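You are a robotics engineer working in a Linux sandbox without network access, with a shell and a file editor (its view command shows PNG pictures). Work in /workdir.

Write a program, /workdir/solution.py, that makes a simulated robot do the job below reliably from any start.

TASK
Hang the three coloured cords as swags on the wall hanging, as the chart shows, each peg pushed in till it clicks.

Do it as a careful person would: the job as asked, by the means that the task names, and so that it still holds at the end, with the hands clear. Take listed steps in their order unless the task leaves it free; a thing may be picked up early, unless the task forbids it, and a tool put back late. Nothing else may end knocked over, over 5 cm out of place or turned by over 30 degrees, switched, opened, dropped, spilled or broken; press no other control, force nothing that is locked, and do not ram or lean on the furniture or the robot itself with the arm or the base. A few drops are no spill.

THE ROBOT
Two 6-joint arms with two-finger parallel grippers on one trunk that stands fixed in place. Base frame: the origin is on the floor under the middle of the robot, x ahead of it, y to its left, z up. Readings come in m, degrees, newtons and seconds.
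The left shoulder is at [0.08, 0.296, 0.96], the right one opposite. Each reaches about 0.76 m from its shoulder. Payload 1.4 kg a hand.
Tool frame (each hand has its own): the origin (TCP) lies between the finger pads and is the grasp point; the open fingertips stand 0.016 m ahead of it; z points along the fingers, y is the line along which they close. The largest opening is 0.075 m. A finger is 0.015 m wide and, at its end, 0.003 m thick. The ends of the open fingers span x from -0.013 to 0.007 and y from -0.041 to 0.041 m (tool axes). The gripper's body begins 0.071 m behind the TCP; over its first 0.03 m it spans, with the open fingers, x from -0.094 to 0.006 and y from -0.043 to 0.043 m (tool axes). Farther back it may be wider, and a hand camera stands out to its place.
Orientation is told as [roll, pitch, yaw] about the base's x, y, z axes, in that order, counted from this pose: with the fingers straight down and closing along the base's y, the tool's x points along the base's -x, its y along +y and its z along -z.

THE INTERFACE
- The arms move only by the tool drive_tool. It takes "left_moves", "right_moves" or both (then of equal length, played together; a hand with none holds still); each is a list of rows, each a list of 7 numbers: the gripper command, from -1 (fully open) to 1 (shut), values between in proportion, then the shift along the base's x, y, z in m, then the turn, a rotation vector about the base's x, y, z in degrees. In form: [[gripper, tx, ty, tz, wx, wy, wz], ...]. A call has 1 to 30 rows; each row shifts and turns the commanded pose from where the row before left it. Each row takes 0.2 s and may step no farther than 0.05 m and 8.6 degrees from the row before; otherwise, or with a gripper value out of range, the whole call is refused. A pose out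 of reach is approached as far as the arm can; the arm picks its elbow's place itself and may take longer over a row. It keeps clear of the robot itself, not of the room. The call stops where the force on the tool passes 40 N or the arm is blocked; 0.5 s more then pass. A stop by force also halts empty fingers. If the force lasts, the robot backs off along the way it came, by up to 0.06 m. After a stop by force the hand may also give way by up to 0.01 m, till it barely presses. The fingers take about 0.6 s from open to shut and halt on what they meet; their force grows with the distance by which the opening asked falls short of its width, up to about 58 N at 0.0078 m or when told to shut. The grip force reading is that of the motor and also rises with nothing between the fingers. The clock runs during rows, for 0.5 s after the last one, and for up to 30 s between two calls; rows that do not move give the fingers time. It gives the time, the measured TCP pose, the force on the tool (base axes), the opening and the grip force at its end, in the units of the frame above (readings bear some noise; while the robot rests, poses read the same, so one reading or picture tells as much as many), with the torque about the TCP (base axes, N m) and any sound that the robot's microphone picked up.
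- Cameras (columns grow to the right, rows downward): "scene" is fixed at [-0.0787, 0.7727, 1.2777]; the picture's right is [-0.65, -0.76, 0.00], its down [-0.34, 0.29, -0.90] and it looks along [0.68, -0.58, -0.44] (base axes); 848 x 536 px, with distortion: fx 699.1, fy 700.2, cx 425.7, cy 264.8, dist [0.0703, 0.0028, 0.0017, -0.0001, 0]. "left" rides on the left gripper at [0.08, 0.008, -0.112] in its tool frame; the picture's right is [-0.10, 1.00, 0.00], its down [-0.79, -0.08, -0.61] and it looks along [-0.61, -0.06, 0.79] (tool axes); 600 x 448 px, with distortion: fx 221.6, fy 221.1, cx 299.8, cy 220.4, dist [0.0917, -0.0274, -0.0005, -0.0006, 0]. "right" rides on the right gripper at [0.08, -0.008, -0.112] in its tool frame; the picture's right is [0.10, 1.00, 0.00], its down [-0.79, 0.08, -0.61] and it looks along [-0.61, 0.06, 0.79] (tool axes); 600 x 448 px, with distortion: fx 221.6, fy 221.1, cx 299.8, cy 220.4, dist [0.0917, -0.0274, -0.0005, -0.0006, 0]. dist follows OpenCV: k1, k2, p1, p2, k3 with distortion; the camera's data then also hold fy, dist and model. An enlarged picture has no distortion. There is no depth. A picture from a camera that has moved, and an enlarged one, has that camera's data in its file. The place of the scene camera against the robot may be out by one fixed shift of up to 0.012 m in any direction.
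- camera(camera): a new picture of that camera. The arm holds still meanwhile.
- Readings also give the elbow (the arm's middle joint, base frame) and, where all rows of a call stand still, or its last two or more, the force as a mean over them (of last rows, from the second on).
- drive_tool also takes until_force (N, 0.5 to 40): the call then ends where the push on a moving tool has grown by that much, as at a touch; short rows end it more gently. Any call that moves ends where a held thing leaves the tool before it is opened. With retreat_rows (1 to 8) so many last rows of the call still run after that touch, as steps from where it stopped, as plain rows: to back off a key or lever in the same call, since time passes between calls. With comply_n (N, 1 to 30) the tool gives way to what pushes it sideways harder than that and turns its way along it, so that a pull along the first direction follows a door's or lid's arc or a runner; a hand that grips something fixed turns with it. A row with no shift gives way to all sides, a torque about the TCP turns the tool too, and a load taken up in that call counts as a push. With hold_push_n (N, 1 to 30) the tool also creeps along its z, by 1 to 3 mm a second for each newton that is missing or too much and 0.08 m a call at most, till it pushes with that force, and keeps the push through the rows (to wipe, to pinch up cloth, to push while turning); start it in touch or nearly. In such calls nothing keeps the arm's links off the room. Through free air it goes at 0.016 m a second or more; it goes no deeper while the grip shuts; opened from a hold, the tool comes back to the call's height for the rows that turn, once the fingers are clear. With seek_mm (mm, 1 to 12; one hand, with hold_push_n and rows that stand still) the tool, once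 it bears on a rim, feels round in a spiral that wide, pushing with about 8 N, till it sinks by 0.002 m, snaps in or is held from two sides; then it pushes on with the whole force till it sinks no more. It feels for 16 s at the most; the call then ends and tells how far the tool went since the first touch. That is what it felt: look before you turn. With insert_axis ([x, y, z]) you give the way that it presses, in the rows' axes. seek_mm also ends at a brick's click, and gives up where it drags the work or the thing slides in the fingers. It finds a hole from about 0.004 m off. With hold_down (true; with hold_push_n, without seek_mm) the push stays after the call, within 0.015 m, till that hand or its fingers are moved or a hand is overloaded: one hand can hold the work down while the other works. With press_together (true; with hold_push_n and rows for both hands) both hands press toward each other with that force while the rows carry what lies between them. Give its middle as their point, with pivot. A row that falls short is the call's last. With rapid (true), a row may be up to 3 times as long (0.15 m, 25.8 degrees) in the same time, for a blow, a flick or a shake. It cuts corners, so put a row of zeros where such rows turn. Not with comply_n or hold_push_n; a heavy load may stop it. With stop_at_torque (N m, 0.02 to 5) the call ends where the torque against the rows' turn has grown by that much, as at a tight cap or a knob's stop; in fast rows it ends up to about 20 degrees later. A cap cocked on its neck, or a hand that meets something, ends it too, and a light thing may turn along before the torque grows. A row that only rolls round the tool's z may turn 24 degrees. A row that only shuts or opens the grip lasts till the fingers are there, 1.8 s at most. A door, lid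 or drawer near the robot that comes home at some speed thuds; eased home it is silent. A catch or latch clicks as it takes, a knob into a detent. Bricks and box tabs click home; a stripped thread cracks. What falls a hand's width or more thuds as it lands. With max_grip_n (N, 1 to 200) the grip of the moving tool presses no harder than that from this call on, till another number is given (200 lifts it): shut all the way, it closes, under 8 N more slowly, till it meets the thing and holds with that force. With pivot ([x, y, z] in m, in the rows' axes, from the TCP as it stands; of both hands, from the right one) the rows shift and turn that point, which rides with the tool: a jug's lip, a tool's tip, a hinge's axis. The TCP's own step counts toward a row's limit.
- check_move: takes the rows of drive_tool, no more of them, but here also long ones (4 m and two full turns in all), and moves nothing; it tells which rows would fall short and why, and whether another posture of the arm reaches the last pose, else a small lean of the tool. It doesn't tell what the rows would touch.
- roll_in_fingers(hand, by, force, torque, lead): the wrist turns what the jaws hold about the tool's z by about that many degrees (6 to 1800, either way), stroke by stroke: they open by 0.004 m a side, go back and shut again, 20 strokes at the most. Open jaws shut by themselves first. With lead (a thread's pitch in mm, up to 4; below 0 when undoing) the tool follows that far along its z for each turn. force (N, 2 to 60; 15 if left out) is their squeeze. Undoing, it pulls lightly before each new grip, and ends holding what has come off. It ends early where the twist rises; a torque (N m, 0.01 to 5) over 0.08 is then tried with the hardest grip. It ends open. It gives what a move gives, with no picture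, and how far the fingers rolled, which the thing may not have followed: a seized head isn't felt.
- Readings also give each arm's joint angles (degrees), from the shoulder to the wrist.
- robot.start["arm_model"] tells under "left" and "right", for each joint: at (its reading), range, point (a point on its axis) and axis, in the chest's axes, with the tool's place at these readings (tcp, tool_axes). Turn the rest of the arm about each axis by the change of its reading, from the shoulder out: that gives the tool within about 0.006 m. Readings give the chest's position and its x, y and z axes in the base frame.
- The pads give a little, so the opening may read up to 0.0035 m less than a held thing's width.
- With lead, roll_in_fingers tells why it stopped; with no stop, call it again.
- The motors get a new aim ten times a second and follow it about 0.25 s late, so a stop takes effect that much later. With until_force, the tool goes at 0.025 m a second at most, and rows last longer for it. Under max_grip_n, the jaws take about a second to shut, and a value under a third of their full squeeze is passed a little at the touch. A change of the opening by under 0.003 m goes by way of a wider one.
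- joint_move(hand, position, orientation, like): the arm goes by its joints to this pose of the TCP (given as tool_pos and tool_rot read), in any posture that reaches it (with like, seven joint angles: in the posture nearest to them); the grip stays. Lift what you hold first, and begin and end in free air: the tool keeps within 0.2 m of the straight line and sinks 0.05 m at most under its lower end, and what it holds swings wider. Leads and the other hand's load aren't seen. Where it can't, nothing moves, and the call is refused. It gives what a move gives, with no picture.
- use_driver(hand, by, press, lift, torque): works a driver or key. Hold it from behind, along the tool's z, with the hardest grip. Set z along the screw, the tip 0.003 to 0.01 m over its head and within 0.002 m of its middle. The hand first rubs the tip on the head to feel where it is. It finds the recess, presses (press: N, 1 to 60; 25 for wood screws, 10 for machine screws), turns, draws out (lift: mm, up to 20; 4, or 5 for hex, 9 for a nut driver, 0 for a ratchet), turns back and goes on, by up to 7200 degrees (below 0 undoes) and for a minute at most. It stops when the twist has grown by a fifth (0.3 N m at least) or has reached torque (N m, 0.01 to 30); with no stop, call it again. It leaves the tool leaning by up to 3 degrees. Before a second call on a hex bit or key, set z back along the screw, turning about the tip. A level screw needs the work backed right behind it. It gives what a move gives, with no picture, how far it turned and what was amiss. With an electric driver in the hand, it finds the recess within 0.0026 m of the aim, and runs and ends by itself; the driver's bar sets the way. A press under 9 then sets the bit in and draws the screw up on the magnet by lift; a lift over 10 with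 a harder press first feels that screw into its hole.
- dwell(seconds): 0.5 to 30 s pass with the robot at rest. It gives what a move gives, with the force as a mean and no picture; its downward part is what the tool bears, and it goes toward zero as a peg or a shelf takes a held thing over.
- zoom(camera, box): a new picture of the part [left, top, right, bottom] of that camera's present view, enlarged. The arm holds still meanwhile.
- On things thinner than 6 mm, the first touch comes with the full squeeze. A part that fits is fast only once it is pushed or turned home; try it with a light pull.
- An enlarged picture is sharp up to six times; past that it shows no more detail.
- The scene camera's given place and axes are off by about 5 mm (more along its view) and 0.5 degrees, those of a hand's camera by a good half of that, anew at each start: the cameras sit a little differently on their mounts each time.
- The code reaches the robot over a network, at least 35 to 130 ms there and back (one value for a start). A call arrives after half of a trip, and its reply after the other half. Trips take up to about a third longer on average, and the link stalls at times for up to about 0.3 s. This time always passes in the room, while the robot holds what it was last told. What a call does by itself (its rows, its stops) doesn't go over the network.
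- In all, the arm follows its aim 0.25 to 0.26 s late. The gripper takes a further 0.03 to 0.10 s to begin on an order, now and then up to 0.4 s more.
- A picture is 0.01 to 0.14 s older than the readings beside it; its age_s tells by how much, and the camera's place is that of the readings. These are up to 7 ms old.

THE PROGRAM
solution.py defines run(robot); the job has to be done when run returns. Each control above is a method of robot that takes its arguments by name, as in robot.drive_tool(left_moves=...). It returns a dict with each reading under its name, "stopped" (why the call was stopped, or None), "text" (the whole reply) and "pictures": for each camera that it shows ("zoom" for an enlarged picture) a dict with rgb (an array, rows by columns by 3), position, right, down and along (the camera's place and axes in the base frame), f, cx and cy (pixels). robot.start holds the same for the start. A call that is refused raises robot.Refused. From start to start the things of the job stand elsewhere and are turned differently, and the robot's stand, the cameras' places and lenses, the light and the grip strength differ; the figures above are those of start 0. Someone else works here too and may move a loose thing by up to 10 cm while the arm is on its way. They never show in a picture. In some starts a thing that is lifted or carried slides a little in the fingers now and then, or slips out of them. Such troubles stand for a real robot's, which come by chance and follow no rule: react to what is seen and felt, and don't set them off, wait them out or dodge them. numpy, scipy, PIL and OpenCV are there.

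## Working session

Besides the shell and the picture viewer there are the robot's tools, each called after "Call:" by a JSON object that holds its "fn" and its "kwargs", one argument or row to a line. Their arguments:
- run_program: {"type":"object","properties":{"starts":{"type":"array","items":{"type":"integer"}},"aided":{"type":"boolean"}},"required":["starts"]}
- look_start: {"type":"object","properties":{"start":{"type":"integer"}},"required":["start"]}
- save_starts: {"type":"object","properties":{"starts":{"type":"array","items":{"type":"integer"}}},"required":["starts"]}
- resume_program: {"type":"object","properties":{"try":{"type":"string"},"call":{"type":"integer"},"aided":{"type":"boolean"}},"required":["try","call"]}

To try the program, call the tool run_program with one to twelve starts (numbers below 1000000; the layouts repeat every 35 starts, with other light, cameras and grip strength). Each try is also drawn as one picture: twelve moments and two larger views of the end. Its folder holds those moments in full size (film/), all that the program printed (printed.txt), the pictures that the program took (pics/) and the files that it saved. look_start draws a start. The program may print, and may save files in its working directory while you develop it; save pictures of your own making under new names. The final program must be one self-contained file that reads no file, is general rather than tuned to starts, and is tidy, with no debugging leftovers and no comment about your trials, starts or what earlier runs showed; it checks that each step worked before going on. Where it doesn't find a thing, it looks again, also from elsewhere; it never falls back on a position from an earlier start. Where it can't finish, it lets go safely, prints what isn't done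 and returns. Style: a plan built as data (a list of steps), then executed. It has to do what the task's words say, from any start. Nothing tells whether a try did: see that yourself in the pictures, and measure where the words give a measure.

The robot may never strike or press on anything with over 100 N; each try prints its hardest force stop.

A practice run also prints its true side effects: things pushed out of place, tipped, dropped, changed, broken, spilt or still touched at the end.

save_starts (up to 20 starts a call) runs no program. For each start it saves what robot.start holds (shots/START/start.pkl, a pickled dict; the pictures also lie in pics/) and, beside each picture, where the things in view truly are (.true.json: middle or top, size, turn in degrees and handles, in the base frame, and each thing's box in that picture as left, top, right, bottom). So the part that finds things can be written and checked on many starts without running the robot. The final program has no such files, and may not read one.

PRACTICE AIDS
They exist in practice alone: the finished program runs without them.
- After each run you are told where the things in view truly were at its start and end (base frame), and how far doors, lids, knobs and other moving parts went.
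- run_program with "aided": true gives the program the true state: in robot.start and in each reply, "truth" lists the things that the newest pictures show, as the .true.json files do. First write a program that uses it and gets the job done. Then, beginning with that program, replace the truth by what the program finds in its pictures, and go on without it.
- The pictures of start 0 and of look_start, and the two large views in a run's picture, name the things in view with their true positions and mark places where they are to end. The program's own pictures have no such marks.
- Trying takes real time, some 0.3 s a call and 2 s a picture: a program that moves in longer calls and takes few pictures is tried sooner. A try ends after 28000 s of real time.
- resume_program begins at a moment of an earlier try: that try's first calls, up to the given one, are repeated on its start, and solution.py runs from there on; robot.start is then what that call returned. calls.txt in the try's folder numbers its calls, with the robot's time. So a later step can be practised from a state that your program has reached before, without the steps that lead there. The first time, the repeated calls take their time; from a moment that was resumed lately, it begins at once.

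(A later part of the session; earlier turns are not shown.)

```bash
cd /workdir && cat src/i_job.py
```

```text
# ---------------------------------------------------------------- handling

Cord = namedtuple("Cord", "colour holes length")
CHART = (Cord("orange", (1, 4), 0.2), Cord("green", (5, 8), 0.2), Cord("yellow", (2, 7), 0.3))

HOVER = 0.055 * UP
NO_ROOM = 4.0

# A way to hold a peg: how far the fingers lean forward, how far behind its middle,
# how far the hand is turned about the vertical, and how far it is rolled about the peg's axis.
Grip = namedtuple("Grip", "pitch behind about roll", defaults=(0.0095, 0.0, 0.0))
WORKING_GRIPS = (Grip(40 * DEG), Grip(44 * DEG), Grip(47 * DEG), Grip(43 * DEG, 0.016),
                 Grip(31 * DEG, 0.014), Grip(22 * DEG, 0.0175), Grip(15 * DEG, 0.0195))
SHIFTING_GRIPS = [Grip(pitch * DEG, about=about * DEG)
                  for pitch, about in product((-20, 0, 20, 38, 47), (0, 180, 20, -20, 35, -35, 50, -50))]
LEANS = [Pose((0, 0, 0), turn([roll * DEG, 0, 0])) for roll in (0, 20, -20, 40, -40)]
# Places of the pin's tip (depth, aside, above) that a hand has to reach to serve a hole.
AMPLE_WAY = ((-0.03, 0, 0.02), (-0.014, 0, -0.02), (0.03, 0, 0))
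CRAMPED_WAY = ((-0.014, 0, 0.02), (-0.014, 0, -0.012), (0.03, 0, 0))
FINGER_FRONTS = 1e-3 * np.vstack([np.linspace((-5, y, 15.5), (-55, y, -35), 60) for y in (-15, 15)])


def note(*_):
    pass


def grip_on(peg, grip=WORKING_GRIPS[0]):
    """The tool's pose with its pads beside a lying peg's head and its fingertips just over the table."""
    frame = Pose.level(peg.p, peg.yaw).turned(grip.roll, peg.dip if grip.roll else 0.0)
    tool = frame @ Pose([-grip.behind, 0, 0], hand_axes(grip.about, grip.pitch)) @ Pose([0, 0, -0.008])
    lowest = tool.world(FINGER_OUTLINE)[:, 2].min() - abs(tool.R[2, 1]) * NARROW / 2
    return tool.shifted((peg.p[2] - PEG.RADIUS + 0.003 * (not grip.roll) - lowest) * frame.R[:, 2] / frame.R[2, 2])


def hold_of(grip):
    """The peg's pose in the tool's axes that this grip should give."""
    return grip_on(Pose((0, 0, 0)), grip).inverse()


def room_ahead(held, lean=LEANS[0]):
    """How far the fingers stay from the bar when a peg that is held so is home."""
    front = bringing(held, lean).world(FINGER_FRONTS)
    return PEG.SHOULDER - front[front[:, 2] < BAR_TOP, 0].max(initial=PEG.REAR)


def bringing(held, goal):
    """The tool's pose that puts the held peg's middle and axis at the goal's, with the jaws along the goal's y."""
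    along = held.R[:, 0]
    up = unit(np.cross(along, [0, 1, 0]))
    up *= -np.sign(up[2])
    return goal @ Pose(held.p, np.column_stack([along, np.cross(up, along), up])).inverse()


def presenting(held, hole, depth, aside=0.0, above=0.0):
    """The tool's pose with the held peg's tip so deep in the hole."""
    return bringing(held, hole @ Pose([depth - PEG.TIP, aside, above]))


def inward(cord, number):
    """Whether the cord's other hole lies to the left (1) or to the right (-1) of this one."""
    return np.sign(2 * number - sum(cord.holes))


def moves_over(staged, cord):
    """The moves (from, to) that take its pegs to their own holes without crossing or stretching the cord."""
    for first, second in ((0, 1), (1, 0)):
        if 0 < (second - first) * (staged.holes[second] - cord.holes[first]) <= np.ptp(cord.holes):
            moves = [(staged.holes[end], cord.holes[end]) for end in (first, second)]
            return [(spare, own) for spare, own in moves if spare != own]
    return []


class Job:
    """The steps of the work. Each raises Setback where it finds that it has not worked."""
    HOME = PEG.TIP - PEG.SHOULDER
    # Pushes in newtons: those that click a peg home, and those that leave it loose, short of the catch.
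    FIRM, LIGHT = (3, 5, 7, 9, 11, 13, 15), (3, 4.5, 4.5, 4.5)

    def __init__(self, robot):
        self.bench = Bench(robot)
        self.staged = {cord: cord for cord in CHART}
        self.clicked = set()
        self.moved = None
        self.tried = Counter()
        self.hole_efforts, self.tail_efforts = {}, {}

    # ---- choosing

    def workers(self):
        return [arm for arm in self.bench.arms.values() if arm.calibrated]

    def free_holes(self, cord):
        return [number for number in cord.holes if number not in self.bench.seated]

    def hole_for(self, cord, seen):
        """The cords keep their bend, so they only hang well with the left end in the left hole."""
        free = self.free_holes(cord)
        if self.moved and self.moved[0] in free and length(self.moved[1] - seen.peg.p) < 0.035:
            return self.moved[0]
        return free[-1] if seen.bend > 0 else free[0]

    def best_lean(self, arm, held, number):
        """How awkward it is to serve that hole with that hold, and the easiest turn of the hand about the pin."""
        ways = [(np.inf, None)]
        for rank, lean in enumerate(LEANS):
            for cost, way, margins in ((0, AMPLE_WAY, {"spare": 0.015}), (0.5, AMPLE_WAY, {}),
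                                       (1.5, CRAMPED_WAY, {"girth": 0.04})):
                strain = arm.strain(*(presenting(held, self.bench.hole(number) @ lean, *at) for at in way), **margins)
                if strain is not None:
                    ways.append((strain ** 4 + 0.1 * rank + cost, lean))
                    break
        return min(ways, key=lambda way: way[0])

    def tail_place(self, cord, first):
        """Where the cord's other peg is to lie while the first goes into that hole, in the hanging's axes."""
        side = inward(cord, first)
        x, y, yaw = (np.interp(cord.length, (0.2, 0.3), ends) for ends in ((-0.092, -0.1), (0.085, 0.12), (45, 30)))
        return Pose.level([x, HOLES[first - 1, 1] + side * y, TABLE + PEG.RADIUS], side * yaw * DEG)

    def laying_way(self, cord, first):
        """Poses of the held peg that let the hanging one touch down and tip over into its place."""
        tail = self.tail_place(cord, first)
        axes = turn(inward(cord, first) * 20 * DEG * UP) @ turn([0, -25 * DEG, 0])
        touch = Pose(tail.world([PEG.TIP, 0, cord.length + 0.048]) + 0.05 * axes[:, 0] * [1, 1, 0], axes)
        tipped = Pose.level(touch.p - 0.075 * tail.R[:, 0] - 0.11 * UP, touch.yaw)
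        return [self.bench.stand @ pose for pose in (touch.shifted(0.04 * UP), touch, tipped)]

    def effort(self, arm, tool):
        """How awkward it is to come down to that pose over the table; infinite where it can't be done."""
        way = [tool.shifted(up * HOVER) for up in np.linspace(0, 3, 12)]
        gap, swag_gap = self.bench.clearance(*way), self.bench.gap_to_swags(*way)
        if gap < 0.003 or swag_gap < -0.01:
            return np.inf
        strain = arm.strain(tool, tool.shifted(HOVER), tool.shifted(1.5 * HOVER))
        if strain is None:
            return np.inf
        return (strain ** 4 + 20 * max(0, 0.03 - gap) + 0.5 * (not arm.reaches(tool, spare=0.015))
                + min(0, swag_gap / 0.007) ** 2)

    def hole_effort(self, arm, cord, number, grip, second):
        """How awkward it is to serve that hole with that grip, and the cord's other one if that is still to come."""
        key = (arm, cord, number, grip, second)
        if key not in self.hole_efforts:
            effort = self.best_lean(arm, hold_of(grip), number)[0] + 0.15 * WORKING_GRIPS.index(grip)
            if np.isfinite(effort) and not second:
                lays = arm.reaches(*(bringing(hold_of(grip), pose) for pose in self.laying_way(cord, number)))
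                effort += self.tail_effort(cord, number) if lays else np.inf
            self.hole_efforts[key] = effort
        return self.hole_efforts[key]

    def tail_effort(self, cord, first):
        if (cord, first) not in self.tail_efforts:
            tail = self.bench.stand @ self.tail_place(cord, first)
            self.tail_efforts[cord, first] = np.mean([
                min(NO_ROOM, *(self.effort(arm, grip_on(Pose.level(tail.p, tail.yaw + off * DEG), grip))
                               + self.hole_effort(arm, cord, sum(cord.holes) - first, grip, True)
                               for arm, grip in product(self.workers(), WORKING_GRIPS))) for off in (-20, 0, 20)])
        return self.tail_efforts[cord, first]

    def mover(self, cord, *numbers):
        """How awkward it is to serve all these holes with one hold, and the easiest arm and grip for it."""
        return min(((sum(self.hole_effort(arm, cord, number, grip, True) for number in numbers), arm, grip)
                    for arm, grip in product(self.workers(), WORKING_GRIPS)), key=lambda way: way[0])

    def staging_effort(self, staged, cord):
        """How awkward it is to hang the cord in other holes first, and to move it over from there."""
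        moves = moves_over(staged, cord)
        effort = sum(1 + self.mover(cord, *move)[0] / 2 for move in moves) if moves else np.inf
        if np.isfinite(effort):
            tails = min(self.tail_effort(staged, first) for first in staged.holes)
            effort += 3 * tails if tails < NO_ROOM else np.inf
        note("staging", staged.holes, round(effort, 2))
        return effort

    # ---- taking a peg

    def choose(self, cord, ends):
        """The easiest way to take one of the ends. A way counts as harder each time it has failed."""
        second = len(self.free_holes(cord)) == 1
        ways = []
        for (seen, number), arm, grip in product(ends, self.workers(), WORKING_GRIPS):
            effort = self.hole_effort(arm, cord, number, grip, second)
            effort += 0.3 * self.tried[arm, number] + 0.7 * self.tried[number, grip.behind]
            peg = seen.peg.turned(dip=seen.dip)
            if seen.dip > 10 * DEG:
                # A cord that props its peg up arches over it, so the hand comes from the other side.
                grip = grip._replace(roll=24 * DEG * inward(cord, number))
            ways.append((effort + self.effort(arm, grip_on(peg, grip)), arm, number, peg, grip))
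        return min(ways, key=lambda way: way[0])

    def take_peg(self, cord):
        """Grips a loose peg of the cord from behind. Returns the arm and the hole that it is for."""
        for _ in range(4):
            ends = [(seen, self.hole_for(cord, seen)) for seen in self.bench.search(cord.colour)]
            effort, arm, number, peg, grip = self.choose(cord, ends)
            note("way", round(effort, 2), arm.side, number, self.bench.stand.local(peg.p), round(peg.yaw / DEG), round(grip.pitch / DEG))
            if np.isfinite(effort):
                self.tried.update([(arm, number), (number, grip.behind)])
                self.grip(arm, cord, peg, grip)
                self.check_hold(arm)
                return arm, number
            self.rearrange(cord, *self.plan_shift(cord, ends))
        raise Setback(f"no {cord.colour} peg lies so that it can be taken")

    def grip(self, arm, cord, peg, grip):
        """Comes down on the peg, looking at it again on the way, and shuts the fingers on its head."""
        bench = self.bench
        arm.opening = NARROW if grip.roll else OPEN
        bench.travel(arm, grip_on(peg, grip).shifted(HOVER))
        peg = bench.examine(arm.look(peg.p, 3), peg, cord.colour, 0.008, (0, 25, -25))
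        if peg is None:
            raise Setback(f"the {cord.colour} peg is no longer where it was seen")
        for _ in range(3):
            tool = grip_on(peg, grip)
            arm.land(tool)
            note("landed", arm.pose.p - tool.p, arm.force / 1000)
            arm.settle(tool)
            view = arm.look(peg.p, 5)
            peg = (bench.examine(view, peg, None, 0.003)
                   or bench.examine(view, peg, cord.colour, 0.008, (0, 20, -20)) or peg)
            ahead, aside, above = (arm.pose.p - grip_on(peg, grip).p) @ turn(peg.yaw * UP)
            note("grip miss", np.array([ahead, aside, above]), arm.force / 1000)
            if -0.004 < ahead < max(0.003, room_ahead(hold_of(grip)) - 0.002) and np.hypot(aside, above) < 0.0055:
                break
        self.shut_on(arm, peg, 0.03 * abs(np.sin(grip.about)))
        arm.glide(arm.pose.shifted(0.03 * UP), speed=0.08)

    @staticmethod
    def shut_on(arm, peg, leeway=0.0):
        arm.held = None
        arm.set_opening(0.0)
        if not -0.0035 < arm.width - 2 * PEG.RADIUS < 0.0035 + leeway:
            raise Setback("the fingers did not get the peg")
        arm.held = arm.pose.inverse() @ peg
        arm.held.p[1] = 0

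    def pinch(self, arm, cord, tool):
        """Takes hold of the cord itself."""
        arm.opening = OPEN
        self.bench.travel(arm, tool.shifted(HOVER))
        arm.land(tool.shifted(-0.006 * UP))
        arm.set_opening(0.0)
        note("pinch", arm.width, arm.force / 1000)
        if not 0.002 < arm.width < 0.009:
            raise Setback(f"the fingers did not get the {cord.colour} cord")

    def check_hold(self, arm):
        """Looks how the peg sits in the fingers."""
        guess = arm.pose @ arm.held
        view = arm.look(guess.p, 6)
        for wider in (1, 2.5):
            doubt = spread(guess.R, (0.004 * wider, 0.0015, 0.003 * wider), guess.R, np.array([3, 6, 2]) * wider * DEG)
            peg, quality = PEG.fit(view, guess, doubt, held=True)
            if quality > PEG_QUALITY:
                break
        else:
            raise Setback("the peg does not show between the fingers")
        arm.held = arm.pose.inverse() @ peg
        if room_ahead(arm.held) < -0.009:
            raise Setback("the peg sits too deep in the fingers")

    # ---- moving a peg that lies badly

    def resting_places(self, cord, peg, number):
        """Places on the table to which that peg could be shifted, the nearest first."""
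        stand = self.bench.stand
        if len(self.free_holes(cord)) == 1:
            tail = self.tail_place(cord, sum(cord.holes) - number)
            return [stand @ Pose.level(tail.p - [back, 0, 0], share * tail.yaw)
                    for share, back in product((0.5, 0, 1, -0.5, -1), (0, 0.02))]
        taken = [HOLES[hole - 1, 1] for hole in self.bench.seated]
        spots = [(x, y) for x, y in product(np.arange(-0.07, 0.18, 0.04), np.arange(-0.38, 0.39, 0.04))
                 if abs(y) > FOOT_END + 0.04 or (x < -0.05 and all(abs(y - other) > 0.07 for other in taken))]
        places = [Pose.level([*stand.world([x, y, 0])[:2], peg.p[2]], stand.yaw + yaw * DEG)
                  for (x, y), yaw in product(spots, range(-40, 41, 20))]
        return sorted(places, key=lambda place: self.distance(peg, place))

    @staticmethod
    def distance(peg, place):
        return length(place.p - peg.p) + 0.06 * abs(wrapped(place.yaw - peg.yaw))

    def plan_shift(self, cord, ends):
        """The least move that takes a peg to where an arm can grip it for its hole."""
        shifts, second = [], len(self.free_holes(cord)) == 1
        for seen, number in ends:
            takers = [(arm, min(WORKING_GRIPS, key=lambda grip: self.hole_effort(arm, cord, number, grip, second)))
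                      for arm in self.workers()]
            takers = [(arm, grip) for arm, grip in takers
< truncated lines 289-338 >
...         askew = wrapped(arm.bearing(place) - over.yaw)
            easier = turn((askew - np.clip(askew, -30 * DEG, 30 * DEG)) * UP)
            way.append(arm.drawn_in(bringing(arm.held, Pose(place, easier @ over.R))))
        way.append(arm.drawn_in(bringing(arm.held, over)))
        along_the_front = way[1].line_to(way[2], 7)
        if not arm.reaches(*along_the_front, spare=0):
            # The arm's own shoulder is in the way, so the cord swings wide of it, high over the bar.
            way[1:2] = [arm.drawn_in(pose.shifted(0.12 * UP)) for pose in along_the_front]
        arm.glide(self.bench.raised(arm, arm.pose, 0.06), way[0], speed=0.1, easing=5)
        arm.glide(*way[1:], speed=0.1, easing=6)
        at_the_hole = presenting(arm.held, self.bench.hole(number) @ lean, -0.02)
        arm.glide(*(bringing(arm.held, pose) for pose in down), at_the_hole, speed=0.07, easing=3)

    def carry_end(self, arm, number, lean):
        """Lifts the second peg over the swags to its hole."""
        hole, peg = self.bench.hole(number), arm.pose @ arm.held
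        lifted = Pose.level([*peg.p[:2], hole.p[2] + 0.02], peg.yaw + wrapped(hole.yaw - peg.yaw) / 2)
        over_the_hole = presenting(arm.held, hole @ lean, -0.03, 0, 0.02)
        arm.glide(arm.drawn_in(bringing(arm.held, lifted)), over_the_hole, speed=0.1)

    # ---- pushing in

    def line_up(self, arm, hole, lean):
        """Holds the peg just under its hole, where the camera sees both. Returns the hole's pose."""
        seen = None
        for aside, above in ((0, -0.015), (0, -0.024), (0.009, -0.02), (-0.009, -0.02), (0, -0.015)):
            tool = presenting(arm.held, hole @ lean, -0.014, *((0, -0.012) if seen else (aside, above)))
            arm.glide(tool, speed=0.1)
            arm.settle(tool, rounds=1)
            self.check_hold(arm)
            seen = find_hole(arm.look(hole.p, 3), hole)
            note("hole", seen and hole.local(seen.p))
            hole = seen or hole
            if seen and abs(self.tip_in(arm, hole @ lean)[1]) < 0.003:
                break
        if seen is None:
            raise Setback("the hole is not to be seen")
        return hole

    @staticmethod
    def tip_in(arm, hole):
        """The tip of the held peg in the hole's axes."""
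        return hole.local((arm.pose @ arm.held).world([PEG.TIP, 0, 0]))

    def feed(self, arm, hole):
        """Starts the pin in the hole by small steps, till it meets something."""
        arm.glide(presenting(arm.held, hole, -0.014), speed=0.05)
        arm.glide(presenting(arm.held, hole, -0.01), speed=0.02)
        trace = []
        for due in self.tip_in(arm, hole)[0] + 0.003 * np.arange(1, 9):
            arm.nudge(hole.R @ [0.003, *np.clip(-0.5 * self.tip_in(arm, hole)[1:], -0.002, 0.002)])
            trace.append(self.tip_in(arm, hole))
            if not due - 0.004 < self.tip_in(arm, hole)[0] < 0.007:
                break
        note("feed", *trace)

    def bear(self, arm, hole, force):
        """Pushes the peg along the hole with that force, or pulls it. Returns whether the robot has stopped."""
        depth = min(self.tip_in(arm, hole)[0], self.HOME + 0.004) + (0.002 if force > 0 else -0.003)
        return arm.press(presenting(arm.held, hole, depth), arm.held.world([PEG.TIP, 0, 0]), force * hole.R[:, 0],
                         0.15 * (abs(force) > 8))

    def push(self, arm, hole, forces, enough=np.inf):
        """Pushes with one force after another till the peg clicks. Returns how deep the pin has got."""
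        clicks, depth = arm.clicks, self.tip_in(arm, hole)[0]
        trace = []
        for force in forces:
            before, had_clicked = depth, arm.clicks > clicks
            stopped = self.bear(arm, hole, force)
            depth = self.tip_in(arm, hole)[0]
            trace += [force, round(depth * 1000, 1), "*" * (arm.clicks > clicks)]
            on_the_rim = force > 5 and depth < min(before + 0.0012, 0.005)
            if stopped or had_clicked or on_the_rim or depth > enough:
                break
        self.bear(arm, hole, 0)
        note("push", *trace, "relaxed", self.tip_in(arm, hole))
        return self.tip_in(arm, hole)[0]

    def push_home(self, arm, hole, lean):
        """Pushes till the click. A pin that is started but gets no farther is left to the hole for a new hold."""
        clicks = arm.clicks
        for holds_left in (2, 1, 0):
            room = room_ahead(arm.held, lean)
            note("room", round(room, 4))
            depth = self.push(arm, hole, self.FIRM if room > -0.001 else self.LIGHT)
            if arm.clicks > clicks or depth < (0.004 if room < 0.002 else 0.008) or not holds_left:
                return depth
            self.grip_further_back(arm, lean)
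            hole = hole @ Pose(self.tip_in(arm, hole) * [0, 1, 1])

    def grip_further_back(self, arm, lean):
        peg = arm.pose @ arm.held
        for tilt in (6, 3, 0):
            tool = arm.pose.turned(dip=-tilt * DEG)
            tool = tool.shifted(min(0, room_ahead(tool.inverse() @ peg, lean) - 0.005) * peg.R[:, 0])
            if arm.reaches(tool):
                break
        arm.set_opening(AJAR)
        arm.glide(tool, speed=0.02)
        arm.settle(tool)
        self.shut_on(arm, peg)
        self.check_hold(arm)

    def seat(self, arm, cord, number, lean):
        """Pushes the held peg in till it clicks; in a spare hole it is left loose."""
        hole, clicks = self.bench.hole(number), arm.clicks
        spare = all(number not in one.holes for one in CHART if one.colour == cord.colour)
        for aside, above in ((0, 0), (0, 0), (0, 0.002), (0, -0.002), (0.002, 0), (-0.002, 0)):
            hole = self.line_up(arm, hole, lean)
            aim = hole @ lean @ Pose([0, aside, above])
            self.feed(arm, aim)
            depth = self.push(arm, aim, self.LIGHT, 0.013) if spare else self.push_home(arm, aim, lean)
            if arm.clicks > clicks:
                self.clicked.add(number)
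            if number in self.clicked or (spare and depth > 0.006):
                self.bench.seated[number] = cord.colour
                self.let_go(arm, aim.R @ [-0.02, 0, 0.03])
                return
            hole = hole @ Pose([np.clip(depth + 0.002, -0.006, 0.003), 0, 0])
            self.pull_out(arm, aim)
        raise Setback(f"the {cord.colour} peg does not go into hole {number}")

    def pull_out(self, arm, hole):
        """Draws the pin back from the hole, with no more force than a loose peg needs."""
        for force in (3, 3, 5, 5, 7, 9, 9):
            if self.tip_in(arm, hole)[0] > -0.002:
                self.bear(arm, hole, -force)
                note("pull", force, self.tip_in(arm, hole))
        if self.tip_in(arm, hole)[0] > 0.002:
            self.bear(arm, hole, 0)
            arm.held = None
            raise Setback("the peg sticks in the hole")
        arm.glide(presenting(arm.held, hole, -0.014), speed=0.03)

    def draw_out(self, arm, cord, number, grip):
        """Grips the peg that waits loose in a spare hole, and pulls it out."""
        if number in self.clicked:
            raise Setback(f"the {cord.colour} peg has locked in hole {number}")
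        bench, hold = self.bench, hold_of(grip)
        hole = bench.hole(number) @ self.best_lean(arm, hold, number)[1]
        peg = hole @ Pose([-0.012, 0, 0])
        arm.opening = NARROW
        bench.travel(arm, bringing(hold, peg @ Pose(0.045 * UP)))
        for above in (0.025, 0.0, 0.0):
            view = arm.look(peg.p, 4)
            seen = bench.examine(view, peg, cord.colour)
            if seen is None and above:
                if find_hole(view, hole):
                    del bench.seated[number]
                raise Setback(f"the {cord.colour} peg does not show in hole {number}")
            peg = Pose((seen or peg).p, hole.R)
            tool = bringing(hold, peg @ Pose(above * UP))
            arm.glide(tool, speed=0.03)
            arm.settle(tool)
            note("at the waiting peg", hole.local(peg.p), tool.local(arm.pose.p))
        self.shut_on(arm, peg)
        self.pull_out(arm, arm.pose @ arm.held @ Pose([0.012, 0, 0]))
        del bench.seated[number]

    def let_go(self, arm, away=0.0):
        arm.held = None
        arm.set_opening(max(AJAR, arm.width + 0.008))
        arm.glide(arm.pose.shifted(away), arm.pose.shifted(away + HOVER), speed=0.1)

    # ---- after a setback

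    def put_down(self, arm):
        """Lays the held peg on the table, as near as may be to where it is."""
        stand = self.bench.stand
        peg = stand.inverse() @ arm.pose @ arm.held
        spots = [peg.p[:2]] if abs(peg.p[1]) > FOOT_END + 0.02 or peg.p[2] < TABLE + 0.06 else []
        spots += [(-0.11, peg.p[1] * share) for share in ((0, 0.5, 1) if len(self.bench.seated) == 5 else (0.8, 1))]
        spots += [(0.05, np.sign(peg.p[1]) * (FOOT_END + 0.09))] if peg.p[2] > 0.08 else []
        for spot, keeps_yaw in product(spots, (True, False)):
            at = self.bench.on_table(*spot)
            place = Pose.level(at, stand.yaw + peg.yaw if keeps_yaw else arm.bearing(at))
            tool = bringing(arm.held, place)
            if not 0.66 < -tool.R[2, 2]:
                tool = grip_on(place).shifted(0.005 * UP)
            if np.isfinite(self.effort(arm, tool)):
                if peg.p[2] > -0.03 and -0.06 < peg.p[0] < 0:
                    arm.glide(arm.pose.shifted(-0.03 * stand.R[:, 0]), speed=0.03)
                arm.land(tool)
                return

    def recover(self):
        """Frees the hands, so that a step can begin afresh."""
        for arm in self.bench.arms.values():
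            is_low = self.bench.stand and arm.pose.p[2] < self.bench.stand.p[2] - 0.06
            actions = [self.put_down] if arm.held and arm.width > 0.002 else []
            for action in actions + ([self.let_go] if arm.opening == 0 or is_low else []):
                with suppress(Setback, self.bench.robot.Refused):
                    action(arm)

    # ---- the steps

    def choose_holes(self, cord):
        """Where no hand has room for the cord before its own holes, it is first hung loosely in spare ones."""
        if all(self.tail_effort(cord, first) == NO_ROOM for first in cord.holes):
            free = [number for number in range(1, len(HOLES) + 1) if number not in self.bench.seated]
            pairs = [pair for pair in combinations(free, 2) if np.ptp(pair) <= np.ptp(cord.holes)]
            self.staged[cord] = min([cord] + [cord._replace(holes=pair) for pair in pairs],
                                    key=lambda staged: self.staging_effort(staged, cord))

    def hang_end(self, cord):
        cord = self.staged[cord]
        if not self.free_holes(cord):
            return
        arm, number = self.take_peg(cord)
        lean = self.best_lean(arm, arm.held, number)[1]
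        if lean is None:
            raise Setback("the peg sits askew in the fingers")
        try:
            if len(self.free_holes(cord)) == 2:
                self.carry_cord(arm, cord, number, lean)
            else:
                self.carry_end(arm, number, lean)
            self.seat(arm, cord, number, lean)
        finally:
            self.bench.hints[cord.colour] = arm.pose.p - 0.04 * self.bench.stand.R[:, 0]
        self.bench.hints[cord.colour] = self.bench.stand.world(self.tail_place(cord, number).p)

    def finish_cord(self, cord):
        """Hangs any end that is still loose, and moves the pegs in spare holes over to their own."""
        for _ in cord.holes:
            self.hang_end(cord)
        for spare, own in moves_over(self.staged[cord], cord):
            _, arm, grip = self.mover(cord, spare, own)
            note("move over", spare, own, round(grip.pitch / DEG))
            self.draw_out(arm, cord, spare, grip)
            lean = self.best_lean(arm, hold_of(grip), own)[1]
            over = 0.03 * UP * any((number - spare) * (own - number) > 0 for number in self.bench.seated)
            arm.glide(arm.pose.shifted(over), presenting(arm.held, self.bench.hole(own) @ lean, -0.012).shifted(over),
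                      speed=0.05)
            self.seat(arm, cord, own, lean)
            self.staged[cord] = cord._replace(holes=tuple(own if n == spare else n for n in self.staged[cord].holes))

    def check_swags(self):
        """Looks at every peg in its hole, and hangs an end again that has come out."""
        bench = self.bench
        arm = min(self.workers(), key=lambda arm: length(arm.chain.points[0] - bench.stand.p))
        if bench.face_stand(arm, bench.stand, slope=45 * DEG) is None:
            raise Setback("no hand gets a view of the swags")
        for number, colour in list(bench.seated.items()):
            hole = bench.hole(number)
            view = arm.look(hole.p, 5)
            if find_hole(view, hole) and not bench.examine(view, hole @ Pose([-PEG.SHOULDER, 0, 0]), colour):
                del bench.seated[number]
                self.clicked.discard(number)
        for cord in CHART:
            self.finish_cord(cord)

    def clear_hands(self):
        for arm in self.bench.arms.values():
            self.bench.park(arm)


# ---------------------------------------------------------------- the plan

Step = namedtuple("Step", "name action arguments tries")


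def build_plan(job):
    plan = [Step("find the wall hanging", job.bench.find_stand, (), 2)]
    plan += [Step(f"calibrate the {side} arm", job.bench.calibrate, (side,), 2) for side in job.bench.arms]
    for cord in CHART:
        plan += [Step(f"choose holes for the {cord.colour} cord", job.choose_holes, (cord,), 1),
                 Step(f"hang the first end of the {cord.colour} cord", job.hang_end, (cord,), 4),
                 Step(f"hang the second end of the {cord.colour} cord", job.hang_end, (cord,), 4),
                 Step(f"finish the {cord.colour} cord", job.finish_cord, (cord,), 4)]
    return plan + [Step("check the swags", job.check_swags, (), 2), Step("clear the hands", job.clear_hands, (), 2)]


def carry_out(job, step):
    """Returns whether the step has worked within its tries."""
    for _ in range(step.tries):
        try:
            step.action(*step.arguments)
            return True
        except (Setback, job.bench.robot.Refused) as trouble:
            print(f"{step.name}: {trouble}")
            job.recover()
    return False


def report(job, plan, failed):
    undone = [f"the {cord.colour} peg is not in hole {number}" for cord in CHART for number in job.free_holes(cord)]
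    undone += [f"could not {step.name}" for step in failed if step in (plan[0], plan[-1])]
    print("Not done: " + "; ".join(undone) if undone else "All three swags hang, and every peg has clicked.")


def run(robot):
    job = Job(robot)
    plan, failed = build_plan(job), []
    for step in plan:
        if not carry_out(job, step):
            failed.append(step)
        if job.bench.stand is None:
            break
    report(job, plan, failed)
```

```bash
cd /workdir && sed -n 285,345p src/i_job.py
```

```text
        for seen, number in ends:
            takers = [(arm, min(WORKING_GRIPS, key=lambda grip: self.hole_effort(arm, cord, number, grip, second)))
                      for arm in self.workers()]
            takers = [(arm, grip) for arm, grip in takers
                      if np.isfinite(self.hole_effort(arm, cord, number, grip, second))]
            spots = [Pose((0, 0, 0))] + seen.trail[2:15:2]
            holds = [(self.effort(arm, grip_on(seen.peg @ spot, grip)) + 30 * length(spot.p)
                      + 3 * np.sin(grip.about) ** 2, arm, spot, grip)
                     for arm, spot, grip in product(self.workers(), spots, SHIFTING_GRIPS)]
            holds = sorted((hold for hold in holds if np.isfinite(hold[0])), key=lambda hold: hold[0])[:20]
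            places = (place for place in self.resting_places(cord, seen.peg, number)
                      if any(all(self.effort(arm, grip_on(place @ Pose.level([0.015, 0, 0], off * DEG), grip)) < 1
                                 for off in (-15, 15)) for arm, grip in takers))
            for place in islice(places, 8):
                far = 10 * self.distance(seen.peg, place)
                shifts += [(effort + self.effort(arm, grip_on(place @ spot, grip)) + far,
                            arm, number, seen.peg, place, spot, grip) for effort, arm, spot, grip in holds]
        best = min(shifts, key=lambda shift: shift[0], default=[np.inf])
        if not np.isfinite(best[0]):
            raise Setback(f"the {cord.colour} cord lies where no hand gets at it")
        return best[1:]

    def rearrange(self, cord, arm, number, peg, place, spot, grip):
        """Shifts a peg over the table, by its head or by a spot of the cord behind it."""
        stand = self.bench.stand  # dev
        note("shift", arm.side, number, stand.local(peg.p), round(peg.yaw / DEG), stand.local(place.p), round(place.yaw / DEG), spot.p, round(grip.pitch / DEG), round(grip.about / DEG))
        start, end = (grip_on(pose @ spot, grip) for pose in (peg, place))
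        if length(spot.p):
            self.pinch(arm, cord, start)
        else:
            self.grip(arm, cord, peg, grip)
        self.moved, self.bench.hints[cord.colour] = (number, place.p), place.p
        bearing = arm.bearing(place.p)
        yaws = [bearing + wrapped((pose @ spot).yaw + grip.about - bearing) for pose in (peg, place)]
        way = [Pose(at, hand_axes(yaw, grip.pitch))
               for at, yaw in zip(np.linspace(start.p, end.p, 9), np.linspace(*yaws, 9))]
        for height in (0.025, 0.08, 0.16):
            if self.bench.clearance(*(pose.shifted(height * UP) for pose in way)) > 0.003:
                break
        arm.glide(*(pose.shifted(height * UP) for pose in way), speed=0.08)
        arm.land(end)
        self.let_go(arm)

    # ---- carrying

    def carry_cord(self, arm, cord, number, lean):
        """Lifts the cord clear, takes it round the hanging's end and lays its other peg ready."""
        stand = self.bench.stand
        over, *down = self.laying_way(cord, number)
        peg, end = stand.inverse() @ arm.pose @ arm.held, stand.inverse() @ over
        past = np.sign(peg.p[1]) * max(abs(peg.p[1]), FOOT_END + 0.06) if peg.p[0] > -0.02 else peg.p[1]
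        way = []
        for place in stand.world([(peg.p[0], past, end.p[2]), (end.p[0], past, end.p[2])]):
            askew = wrapped(arm.bearing(place) - over.yaw)
            easier = turn((askew - np.clip(askew, -30 * DEG, 30 * DEG)) * UP)
            way.append(arm.drawn_in(bringing(arm.held, Pose(place, easier @ over.R))))
        way.append(arm.drawn_in(bringing(arm.held, over)))
        along_the_front = way[1].line_to(way[2], 7)
        if not arm.reaches(*along_the_front, spare=0):
            # The arm's own shoulder is in the way, so the cord swings wide of it, high over the bar.
            way[1:2] = [arm.drawn_in(pose.shifted(0.12 * UP)) for pose in along_the_front]
```

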